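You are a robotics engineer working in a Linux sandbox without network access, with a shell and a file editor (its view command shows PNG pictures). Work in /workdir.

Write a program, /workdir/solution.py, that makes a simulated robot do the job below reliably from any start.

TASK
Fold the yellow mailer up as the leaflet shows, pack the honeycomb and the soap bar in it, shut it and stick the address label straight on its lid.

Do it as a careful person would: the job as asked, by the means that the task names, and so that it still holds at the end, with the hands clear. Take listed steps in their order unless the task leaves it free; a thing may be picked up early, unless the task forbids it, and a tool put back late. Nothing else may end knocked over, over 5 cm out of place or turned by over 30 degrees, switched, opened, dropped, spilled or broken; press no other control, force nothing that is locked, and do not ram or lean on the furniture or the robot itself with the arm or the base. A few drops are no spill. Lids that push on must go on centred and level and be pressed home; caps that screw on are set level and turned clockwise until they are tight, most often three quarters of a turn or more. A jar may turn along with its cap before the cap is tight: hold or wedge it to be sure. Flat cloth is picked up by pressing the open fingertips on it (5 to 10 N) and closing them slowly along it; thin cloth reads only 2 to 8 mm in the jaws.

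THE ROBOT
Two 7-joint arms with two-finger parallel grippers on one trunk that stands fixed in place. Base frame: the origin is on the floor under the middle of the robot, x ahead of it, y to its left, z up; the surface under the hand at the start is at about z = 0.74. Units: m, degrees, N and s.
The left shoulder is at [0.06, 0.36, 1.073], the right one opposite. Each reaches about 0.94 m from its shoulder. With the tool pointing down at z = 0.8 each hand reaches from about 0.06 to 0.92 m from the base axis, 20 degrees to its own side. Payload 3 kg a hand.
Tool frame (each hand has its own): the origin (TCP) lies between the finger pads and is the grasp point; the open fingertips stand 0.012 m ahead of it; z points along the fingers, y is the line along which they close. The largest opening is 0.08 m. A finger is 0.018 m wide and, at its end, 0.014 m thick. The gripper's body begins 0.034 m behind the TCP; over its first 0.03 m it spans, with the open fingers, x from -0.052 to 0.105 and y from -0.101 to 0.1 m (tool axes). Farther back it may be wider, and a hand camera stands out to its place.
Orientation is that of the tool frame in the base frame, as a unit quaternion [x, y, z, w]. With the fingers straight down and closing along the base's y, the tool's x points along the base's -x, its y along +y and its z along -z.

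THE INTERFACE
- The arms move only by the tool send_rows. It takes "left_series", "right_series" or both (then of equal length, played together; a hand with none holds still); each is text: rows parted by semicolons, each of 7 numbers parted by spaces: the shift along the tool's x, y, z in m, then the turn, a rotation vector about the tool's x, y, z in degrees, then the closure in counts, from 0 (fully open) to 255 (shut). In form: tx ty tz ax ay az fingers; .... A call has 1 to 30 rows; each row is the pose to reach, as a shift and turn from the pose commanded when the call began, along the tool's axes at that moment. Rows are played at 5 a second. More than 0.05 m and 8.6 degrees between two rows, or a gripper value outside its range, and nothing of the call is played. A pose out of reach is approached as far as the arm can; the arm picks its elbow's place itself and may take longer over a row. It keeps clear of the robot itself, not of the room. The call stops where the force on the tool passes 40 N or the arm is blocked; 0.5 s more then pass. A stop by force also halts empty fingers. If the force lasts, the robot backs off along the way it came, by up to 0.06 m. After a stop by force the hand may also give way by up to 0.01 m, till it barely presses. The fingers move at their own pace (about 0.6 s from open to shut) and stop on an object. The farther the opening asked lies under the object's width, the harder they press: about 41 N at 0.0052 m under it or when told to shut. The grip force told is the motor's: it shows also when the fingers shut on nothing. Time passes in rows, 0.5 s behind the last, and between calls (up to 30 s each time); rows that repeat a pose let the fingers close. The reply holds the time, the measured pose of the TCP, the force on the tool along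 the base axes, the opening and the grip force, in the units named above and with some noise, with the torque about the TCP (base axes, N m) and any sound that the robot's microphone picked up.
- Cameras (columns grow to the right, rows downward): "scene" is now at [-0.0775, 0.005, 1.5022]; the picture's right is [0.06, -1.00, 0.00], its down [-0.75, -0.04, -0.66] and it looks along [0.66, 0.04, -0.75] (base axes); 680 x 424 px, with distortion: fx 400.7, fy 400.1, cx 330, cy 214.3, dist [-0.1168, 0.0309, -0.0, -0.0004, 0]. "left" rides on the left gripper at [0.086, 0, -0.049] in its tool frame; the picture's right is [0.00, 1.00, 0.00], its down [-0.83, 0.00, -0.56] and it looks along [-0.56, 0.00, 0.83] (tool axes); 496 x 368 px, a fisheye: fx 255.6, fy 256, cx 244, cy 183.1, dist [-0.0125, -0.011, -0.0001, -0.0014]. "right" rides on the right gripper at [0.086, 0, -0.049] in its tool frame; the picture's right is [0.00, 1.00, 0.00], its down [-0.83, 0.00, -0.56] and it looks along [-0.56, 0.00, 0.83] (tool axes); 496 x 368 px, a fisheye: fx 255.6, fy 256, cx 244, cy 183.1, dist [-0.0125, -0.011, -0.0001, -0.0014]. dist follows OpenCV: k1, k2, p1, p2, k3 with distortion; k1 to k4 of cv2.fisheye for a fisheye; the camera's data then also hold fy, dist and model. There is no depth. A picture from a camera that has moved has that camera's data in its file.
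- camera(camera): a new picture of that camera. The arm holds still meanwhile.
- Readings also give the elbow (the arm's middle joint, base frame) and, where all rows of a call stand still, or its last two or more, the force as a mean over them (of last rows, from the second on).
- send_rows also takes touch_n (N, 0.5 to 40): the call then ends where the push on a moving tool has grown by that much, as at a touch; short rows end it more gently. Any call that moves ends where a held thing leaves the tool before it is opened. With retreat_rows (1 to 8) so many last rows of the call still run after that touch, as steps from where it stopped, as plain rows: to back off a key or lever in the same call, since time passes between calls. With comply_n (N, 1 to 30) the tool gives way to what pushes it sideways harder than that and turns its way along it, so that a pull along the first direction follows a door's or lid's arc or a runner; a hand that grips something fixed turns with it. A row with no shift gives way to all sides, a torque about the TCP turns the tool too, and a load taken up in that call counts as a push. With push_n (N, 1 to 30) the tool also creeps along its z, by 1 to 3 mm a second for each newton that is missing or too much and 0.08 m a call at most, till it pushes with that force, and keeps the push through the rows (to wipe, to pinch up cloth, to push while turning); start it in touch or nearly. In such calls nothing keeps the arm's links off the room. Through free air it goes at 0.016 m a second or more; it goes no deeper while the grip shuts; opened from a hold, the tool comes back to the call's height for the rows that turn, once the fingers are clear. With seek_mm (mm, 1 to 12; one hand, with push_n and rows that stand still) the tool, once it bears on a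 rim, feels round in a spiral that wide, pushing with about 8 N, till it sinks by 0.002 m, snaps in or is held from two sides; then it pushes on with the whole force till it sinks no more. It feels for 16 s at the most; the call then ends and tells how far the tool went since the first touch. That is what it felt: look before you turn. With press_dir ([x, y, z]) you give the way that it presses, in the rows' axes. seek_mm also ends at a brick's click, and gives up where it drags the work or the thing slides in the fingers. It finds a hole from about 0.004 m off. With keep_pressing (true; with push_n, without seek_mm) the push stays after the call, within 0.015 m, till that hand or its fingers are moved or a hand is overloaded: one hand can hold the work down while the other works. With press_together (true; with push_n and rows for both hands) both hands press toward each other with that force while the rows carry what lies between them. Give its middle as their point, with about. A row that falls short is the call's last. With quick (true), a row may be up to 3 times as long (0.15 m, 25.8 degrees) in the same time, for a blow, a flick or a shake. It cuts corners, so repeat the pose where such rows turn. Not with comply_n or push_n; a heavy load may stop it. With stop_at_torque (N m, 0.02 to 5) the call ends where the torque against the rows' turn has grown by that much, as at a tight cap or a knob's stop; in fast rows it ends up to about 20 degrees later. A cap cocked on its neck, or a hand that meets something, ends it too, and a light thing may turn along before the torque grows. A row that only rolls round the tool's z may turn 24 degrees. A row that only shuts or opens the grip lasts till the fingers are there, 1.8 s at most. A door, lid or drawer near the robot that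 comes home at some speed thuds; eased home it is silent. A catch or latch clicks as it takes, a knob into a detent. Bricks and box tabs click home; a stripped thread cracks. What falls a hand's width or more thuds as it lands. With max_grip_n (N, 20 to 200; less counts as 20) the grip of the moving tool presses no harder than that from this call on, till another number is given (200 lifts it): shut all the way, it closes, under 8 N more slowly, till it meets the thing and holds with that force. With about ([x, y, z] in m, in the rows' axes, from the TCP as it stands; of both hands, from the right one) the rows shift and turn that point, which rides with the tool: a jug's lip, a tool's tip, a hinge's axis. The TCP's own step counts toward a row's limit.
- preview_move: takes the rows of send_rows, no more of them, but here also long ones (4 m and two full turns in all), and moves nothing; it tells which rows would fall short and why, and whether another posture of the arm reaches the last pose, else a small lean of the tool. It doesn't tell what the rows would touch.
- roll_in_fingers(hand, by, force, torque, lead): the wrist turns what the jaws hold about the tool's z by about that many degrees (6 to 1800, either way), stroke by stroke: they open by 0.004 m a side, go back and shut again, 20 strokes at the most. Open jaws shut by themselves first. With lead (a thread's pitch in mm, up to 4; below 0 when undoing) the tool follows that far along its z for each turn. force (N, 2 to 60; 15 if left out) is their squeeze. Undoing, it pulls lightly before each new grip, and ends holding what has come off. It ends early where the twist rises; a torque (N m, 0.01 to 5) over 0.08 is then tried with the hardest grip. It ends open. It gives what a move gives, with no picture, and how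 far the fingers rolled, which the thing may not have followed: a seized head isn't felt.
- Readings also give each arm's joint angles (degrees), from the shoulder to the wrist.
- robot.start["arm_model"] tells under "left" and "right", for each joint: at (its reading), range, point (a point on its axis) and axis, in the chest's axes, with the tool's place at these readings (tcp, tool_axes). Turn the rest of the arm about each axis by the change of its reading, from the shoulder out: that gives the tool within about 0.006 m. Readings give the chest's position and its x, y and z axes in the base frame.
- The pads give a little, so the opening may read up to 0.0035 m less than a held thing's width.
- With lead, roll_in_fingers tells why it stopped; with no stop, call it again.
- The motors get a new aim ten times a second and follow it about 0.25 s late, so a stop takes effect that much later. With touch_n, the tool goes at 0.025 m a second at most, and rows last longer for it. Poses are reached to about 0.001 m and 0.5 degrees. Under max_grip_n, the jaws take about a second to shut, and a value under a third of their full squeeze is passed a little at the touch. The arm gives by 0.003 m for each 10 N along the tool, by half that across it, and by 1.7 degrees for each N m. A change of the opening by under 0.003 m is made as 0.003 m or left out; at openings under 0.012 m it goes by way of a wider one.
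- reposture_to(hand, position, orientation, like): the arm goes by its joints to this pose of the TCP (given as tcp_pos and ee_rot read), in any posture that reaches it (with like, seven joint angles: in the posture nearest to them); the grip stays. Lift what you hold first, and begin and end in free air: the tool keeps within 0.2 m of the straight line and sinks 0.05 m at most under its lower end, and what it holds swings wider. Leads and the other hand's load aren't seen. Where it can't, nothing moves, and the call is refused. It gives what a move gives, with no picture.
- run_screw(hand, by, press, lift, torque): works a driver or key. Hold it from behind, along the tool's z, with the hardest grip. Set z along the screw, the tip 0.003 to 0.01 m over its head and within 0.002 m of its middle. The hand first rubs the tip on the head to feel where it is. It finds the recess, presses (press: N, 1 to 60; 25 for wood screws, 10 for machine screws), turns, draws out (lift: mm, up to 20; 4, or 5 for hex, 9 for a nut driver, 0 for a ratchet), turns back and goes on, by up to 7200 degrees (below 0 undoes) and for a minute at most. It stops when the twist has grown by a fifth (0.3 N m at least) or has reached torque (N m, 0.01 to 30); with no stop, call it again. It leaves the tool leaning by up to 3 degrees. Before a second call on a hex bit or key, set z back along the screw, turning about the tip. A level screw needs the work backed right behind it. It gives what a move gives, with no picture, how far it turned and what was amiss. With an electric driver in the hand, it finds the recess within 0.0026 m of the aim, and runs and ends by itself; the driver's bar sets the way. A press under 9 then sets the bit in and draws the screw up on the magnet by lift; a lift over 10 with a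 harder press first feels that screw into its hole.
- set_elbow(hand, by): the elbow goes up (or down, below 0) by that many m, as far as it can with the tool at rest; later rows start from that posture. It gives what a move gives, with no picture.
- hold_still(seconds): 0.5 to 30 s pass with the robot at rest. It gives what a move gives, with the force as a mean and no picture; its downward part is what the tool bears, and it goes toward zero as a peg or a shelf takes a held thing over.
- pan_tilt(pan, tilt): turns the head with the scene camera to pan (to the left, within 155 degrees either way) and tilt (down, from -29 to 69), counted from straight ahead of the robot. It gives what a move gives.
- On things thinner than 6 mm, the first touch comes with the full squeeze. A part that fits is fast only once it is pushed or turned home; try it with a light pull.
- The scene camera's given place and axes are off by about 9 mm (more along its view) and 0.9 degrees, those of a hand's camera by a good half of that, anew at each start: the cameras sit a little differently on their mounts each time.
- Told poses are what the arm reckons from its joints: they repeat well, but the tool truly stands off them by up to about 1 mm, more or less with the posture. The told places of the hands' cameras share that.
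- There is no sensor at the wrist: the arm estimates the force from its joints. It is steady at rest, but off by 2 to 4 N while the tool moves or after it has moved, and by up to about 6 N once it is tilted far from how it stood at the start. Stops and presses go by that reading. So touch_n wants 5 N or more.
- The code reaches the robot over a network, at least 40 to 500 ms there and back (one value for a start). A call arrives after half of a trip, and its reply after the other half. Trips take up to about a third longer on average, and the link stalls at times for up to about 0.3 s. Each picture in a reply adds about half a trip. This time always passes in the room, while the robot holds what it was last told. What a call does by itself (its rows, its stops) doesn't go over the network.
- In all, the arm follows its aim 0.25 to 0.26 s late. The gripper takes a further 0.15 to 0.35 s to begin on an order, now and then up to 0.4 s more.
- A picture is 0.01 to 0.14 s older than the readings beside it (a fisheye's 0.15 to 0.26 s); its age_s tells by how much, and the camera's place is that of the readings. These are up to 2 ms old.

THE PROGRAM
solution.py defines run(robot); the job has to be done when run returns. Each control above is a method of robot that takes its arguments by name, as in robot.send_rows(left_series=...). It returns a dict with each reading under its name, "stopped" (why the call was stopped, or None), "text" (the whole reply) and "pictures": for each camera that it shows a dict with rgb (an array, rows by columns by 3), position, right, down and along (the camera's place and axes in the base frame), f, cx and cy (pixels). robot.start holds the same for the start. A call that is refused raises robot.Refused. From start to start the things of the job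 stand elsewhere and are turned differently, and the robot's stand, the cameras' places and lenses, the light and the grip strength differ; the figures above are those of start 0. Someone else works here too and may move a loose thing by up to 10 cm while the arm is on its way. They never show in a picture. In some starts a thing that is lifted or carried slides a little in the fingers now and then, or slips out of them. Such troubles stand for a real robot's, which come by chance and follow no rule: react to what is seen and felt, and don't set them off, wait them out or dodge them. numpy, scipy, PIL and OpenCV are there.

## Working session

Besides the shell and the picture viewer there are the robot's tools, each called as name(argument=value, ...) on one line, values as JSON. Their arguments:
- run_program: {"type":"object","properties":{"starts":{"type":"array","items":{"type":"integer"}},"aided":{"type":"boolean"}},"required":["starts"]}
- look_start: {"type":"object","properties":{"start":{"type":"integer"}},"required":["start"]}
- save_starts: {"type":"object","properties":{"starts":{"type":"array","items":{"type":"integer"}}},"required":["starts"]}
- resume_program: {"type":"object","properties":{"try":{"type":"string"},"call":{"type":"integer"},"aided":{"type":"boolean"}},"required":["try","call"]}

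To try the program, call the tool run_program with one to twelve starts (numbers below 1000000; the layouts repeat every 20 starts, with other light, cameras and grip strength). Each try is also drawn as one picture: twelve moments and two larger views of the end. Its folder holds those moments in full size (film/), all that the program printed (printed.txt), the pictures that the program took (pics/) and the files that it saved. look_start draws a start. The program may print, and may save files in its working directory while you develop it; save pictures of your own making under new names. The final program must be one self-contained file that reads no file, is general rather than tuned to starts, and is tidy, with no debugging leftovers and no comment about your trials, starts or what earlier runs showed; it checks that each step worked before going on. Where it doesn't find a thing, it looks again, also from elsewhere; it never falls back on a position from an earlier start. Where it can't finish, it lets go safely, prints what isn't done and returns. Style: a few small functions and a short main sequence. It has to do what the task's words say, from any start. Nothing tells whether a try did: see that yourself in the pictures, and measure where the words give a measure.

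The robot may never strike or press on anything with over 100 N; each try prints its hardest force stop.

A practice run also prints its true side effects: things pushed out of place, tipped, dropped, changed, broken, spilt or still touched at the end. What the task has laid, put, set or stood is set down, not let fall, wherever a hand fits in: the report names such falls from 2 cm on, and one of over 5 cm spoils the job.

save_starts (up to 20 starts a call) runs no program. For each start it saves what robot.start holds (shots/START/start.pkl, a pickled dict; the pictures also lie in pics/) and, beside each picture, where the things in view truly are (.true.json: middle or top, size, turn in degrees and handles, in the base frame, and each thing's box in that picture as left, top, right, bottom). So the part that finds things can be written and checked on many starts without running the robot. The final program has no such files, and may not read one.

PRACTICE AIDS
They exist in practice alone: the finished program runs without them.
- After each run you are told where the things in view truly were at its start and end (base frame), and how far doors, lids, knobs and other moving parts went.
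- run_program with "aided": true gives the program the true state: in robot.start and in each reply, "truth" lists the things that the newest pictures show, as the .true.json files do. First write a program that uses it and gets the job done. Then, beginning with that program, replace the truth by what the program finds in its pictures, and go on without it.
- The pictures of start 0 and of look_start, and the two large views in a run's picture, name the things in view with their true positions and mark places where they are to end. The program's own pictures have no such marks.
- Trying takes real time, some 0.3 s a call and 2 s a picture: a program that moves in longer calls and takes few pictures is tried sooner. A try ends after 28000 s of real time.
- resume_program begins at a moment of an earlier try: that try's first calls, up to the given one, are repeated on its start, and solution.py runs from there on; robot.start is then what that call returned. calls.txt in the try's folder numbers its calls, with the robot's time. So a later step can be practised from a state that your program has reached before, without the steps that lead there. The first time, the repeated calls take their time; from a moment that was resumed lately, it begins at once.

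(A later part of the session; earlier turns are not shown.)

```bash
cd /workdir; ls dev; wc dev/lib*.py; cat dev/lib0.py dev/lib1.py
```

```text
e1.py
e10.py
e11.py
e12.py
e13.py
e14.py
e15.py
e16.py
e17.py
e18.py
e19.py
e2.py
e20.py
e21.py
e22.py
e23.py
e24.py
e25.py
e26.py
e27.py
e28.py
e29.py
e3.py
e30.py
e31.py
e32.py
e33.py
e34.py
e35.py
e36.py
e37.py
e38.py
e39.py
e4.py
e40.py
e5.py
e6.py
e7.py
e8.py
e9.py
g1.py
g10.py
g11.py
g12.py
g2.py
g3.py
g4.py
g5.py
g6.py
g7.py
g8.py
g9.py
geo.py
k1.py
k2.py
kin.py
lib0.py
lib1.py
lib2.py
lib3.py
lib4.py
mont.py
v1.py
vis0.py
   57   195  2657 dev/lib0.py
   70   342  4496 dev/lib1.py
   71   250  4170 dev/lib2.py
  121   454  7633 dev/lib3.py
   83   272  5591 dev/lib4.py
  402  1513 24547 total
import numpy as np, json, time, os, sys
from scipy.spatial.transform import Rotation as Rot, Slerp
import cv2
np.set_printoptions(precision=4, suppress=True, linewidth=160)

def unit(v):
    v=np.asarray(v,float); return v/np.linalg.norm(v)
def frame(z, y):
    z=unit(z); y=np.asarray(y,float); y=unit(y-z*(y@z)); return np.column_stack([np.cross(y,z),y,z])
def rot(axis,deg): return Rot.from_rotvec(unit(axis)*np.radians(deg)).as_matrix()
DOWN=frame([0,0,-1],[0,1,0])

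EZ=1.04
class Bot:
    keep=True
    def __init__(s, robot):
        s.r=robot; s.last=robot.start; s.cmd={}; s.grip={}
        for h in ('left','right'):
            s.sync(h); s.grip[h]=int(np.clip(round(255*(1-s.last[h+'_opening']/0.08)),0,255))
    def pose(s,h):
        return np.array(s.last[h+'_tcp_pos']), Rot.from_quat(s.last[h+'_ee_rot']).as_matrix()
    def sync(s,h): s.cmd[h]=s.pose(h)
    def interp(s,h,ways,step,astep):
        p,R=s.cmd[h]; out=[]; g=s.grip[h]
        for w in ways:
            q,Q=np.asarray(w[0],float),w[1]
            if len(w)>2: g=w[2]
            rv=Rot.from_matrix(R.T@Q).as_rotvec()
            n=max(1,int(np.ceil(max(np.linalg.norm(q-p)/step,np.degrees(np.linalg.norm(rv))/astep))))
            for i in range(1,n+1): out.append((p+(q-p)*i/n,R@Rot.from_rotvec(rv*i/n).as_matrix(),g))
            p,R=q,Q
        return out
    def text(s,h,rows):
        p,R=s.cmd[h]
        return '; '.join(' '.join('%.5f'%v for v in np.r_[R.T@(q-p),Rot.from_matrix(R.T@Q).as_rotvec(degrees=True)])+' %d'%g for q,Q,g in rows)
    def go(s,step=0.04,astep=8,left=None,right=None,**kw):
        P={h:s.interp(h,w,step,astep) for h,w in (('left',left),('right',right)) if w}
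        n=max(len(v) for v in P.values())
        for h in P: P[h]+= [P[h][-1]]*(n-len(P[h]))
        i=0
        while i<n:
            j=i+1
            while j<min(n,i+24) and all(Rot.from_matrix(s.cmd[h][1].T@P[h][j][1]).magnitude()<(0.4 if s.last[h+'_joint angles'][5]<60 else 0.8) for h in P): j+=1
            s.last=s.r.send_rows(**{h+'_series':s.text(h,P[h][i:j]) for h in P},**kw); i=j
            for h in P:
                q,Q,g=P[h][j-1]; s.cmd[h]=(q,Q); s.grip[h]=g
            if s.last['stopped']:
                for h in ('left','right'): s.sync(h)
                break
            if 'short by' in s.last['text']:
                for h in ('left','right'):
                    if h+' hand out of reach' in s.last['text']: s.sync(h)
                break
            for h in P:
                e=s.last[h+'_elbow'][2]-EZ
                if s.keep and e>0.035 and s.last[h+'_joint angles'][5]<60: s.last=s.r.set_elbow(hand=h,by=-float(e))
        return s.last
TIP=0.012
JQ=[]
SHORT={'front wall':'F','back wall':'B','left front ear':'lfe','right front ear':'rfe','left back ear':'lbe','right back ear':'rbe','left outer wall':'Lo','left wall top':'Lt','left inner wall':'Li','right outer wall':'Ro','right wall top':'Rt','right inner wall':'Ri','lid':'lid','left lid wing':'lw','right lid wing':'rw','tuck flap':'tuck'}
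def truth(r): return {t['name']:t for t in r.get('truth',[])}
HIDE=[]
def tstr(r):
    T=truth(r); s=' '.join('%s=%.0f'%(v,T['yellow mailer '+k]['now']) for k,v in SHORT.items() if v not in HIDE and 'yellow mailer '+k in T and abs(T['yellow mailer '+k]['now'])>=0.5)
    m=T.get('yellow mailer')
    if m: s+=' | %s y%.0f t%.0f'%(m['centre'],m['yaw'],m['tilt'])
    return s
class Box:
    def __init__(s,x,y,yaw,z=0.74):
        s.o=np.array([x,y,z]); s.R=rot([0,0,1],yaw); s.yaw=yaw
    def p(s,u,v,w): return s.o+s.R@np.array([u,v,w])/1000
    def inv(s,p): return s.R.T@(np.asarray(p)-s.o)*1000
    def tip(s,uvw,z=(0,0,-1),y=(1,0,0),g=None):
        R=s.R@frame(z,y); p=s.p(*uvw)-R[:,2]*TIP
        return (p,R) if g is None else (p,R,g)
def true_box(r):
    T=truth(r); m=T['yellow mailer']; yaw=m['yaw']; c=np.array(m['centre'])
    a=T.get('yellow mailer left outer wall'); b=T.get('yellow mailer right outer wall')
    if a and b:
        d=np.array(b['pivot'])-np.array(a['pivot']); y2=np.degrees(np.arctan2(d[1],d[0])); y2=yaw+(y2-yaw+180)%360-180
        yaw=np.clip(y2,yaw-.5,yaw+.5); c=(c+np.array(a['pivot'])+np.array(b['pivot']))/3
    return Box(c[0],c[1],yaw)
def show(b,B,tag,hands=('left','right')):
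    r=b.last; s='%-8s t%.0f '%(tag,r['t'])
    for h in hands:
        p,R=b.pose(h); s+='%s%s F%s '%(h[0],np.round(B.inv(p+R[:,2]*TIP),1).tolist(),np.round(B.R.T@np.array(r[h+'_contact_force']),1).tolist())
    print(s,tstr(r))
    ex=[l for l in r['text'].split('\n') if not any(l.startswith(k) for k in ('t:','left_','right_','chest','head','left joints allow','right joints allow'))]
    if ex: print('      !',' / '.join(ex)[:400])
def lean(az,deg):
    """tool z for a hand that leans by deg toward azimuth az (box frame)"""
    a,d=np.radians(az),np.radians(deg); return (-np.sin(d)*np.cos(a),-np.sin(d)*np.sin(a),-np.cos(d))
def show2(b,B,tag,h):
    r=b.last; p,R=b.pose(h); e=Rot.from_matrix(R@b.cmd[h][1].T).as_rotvec(degrees=True)
    print('   ',tag,h,'rot err',np.round(B.R.T@e,2).tolist(),'pos err',np.round(B.R.T@(p-b.cmd[h][0])*1000,1).tolist(),'M',np.round(B.R.T@np.array(r[h+'_moment']),2).tolist(),'q',r[h+'_joint angles'])
def sind(a): return np.sin(np.radians(a))
def cosd(a): return np.cos(np.radians(a))
def hand(az,lam,cam=0):
    """tool axes in the box frame: leaning lam toward azimuth az, camera turned cam from that side"""
    d=np.array([cosd(az),sind(az),0]); z=np.array(lean(az,lam)); x=d*cosd(lam)-np.array([0,0,1])*sind(lam)
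    x=rot(-z,cam)@x
    return np.column_stack([x,np.cross(z,x),z])
def at(B,pt,H,off=(0,0,12),g=None):
    R=B.R@H; p=B.p(*pt)-R@np.array(off)/1000
    return (p,R) if g is None else (p,R,g)
def where(b,B,h,off=(0,0,12)):
    p,R=b.pose(h); return B.inv(p+R@np.array(off)/1000)
def sh(b,B,tag):
    r=b.last; s='%-7s'%tag
    for h in ('left','right'):
        p,R=b.pose(h); s+=' %s e%s F%s'%(h[0],np.round(B.R.T@(p-b.cmd[h][0])*1000).astype(int).tolist(),np.round(B.R.T@np.array(r[h+'_contact_force'])).astype(int).tolist())
    print(s.replace(', ',','),tstr(r),flush=True)
    if JQ: print('      q',*[np.round(r[h+'_joint angles']).astype(int).tolist() for h in JQ])
    ex=[l for l in r['text'].split('\n') if not any(l.startswith(k) for k in ('t:','left_','right_','chest','head','left joints allow','right joints allow','stops so far'))]
    if ex: print('      !',' / '.join(ex)[:300])

def tilt(E,lam=0): return rot((1,0,0),90-E)@hand(0,lam)
def ang(b,n): return truth(b.last)['yellow mailer '+n]['now']
def wall(s,E,lam=0): return rot((1,0,0),90-E)@hand(0 if s>0 else 180,lam)
def look(b):
    b.last=dict(b.last,truth=b.r.camera(camera='scene')['truth']); return true_box(b.last)
def edge(Bk,F,push=0):
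    e=np.array([61.5-123*cosd(Bk)-62*cosd(Bk+F),123*sind(Bk)+62*sind(Bk+F)]); return e+push*unit(np.array([61.5,0])-e)
def repost(b,h,p,R,like):
    b.last=b.r.reposture_to(hand=h,position=[float(x) for x in p],orientation=[float(x) for x in Rot.from_matrix(R).as_quat()],like=like); b.sync(h)
def home(b):
    for h,s in (('left',1),('right',-1)): repost(b,h,(0.5,0.4*s,1.0),rot((0,0,1),-90)@hand(90+90*s,0),[-104,54,106,140,-54,72,-55])
```

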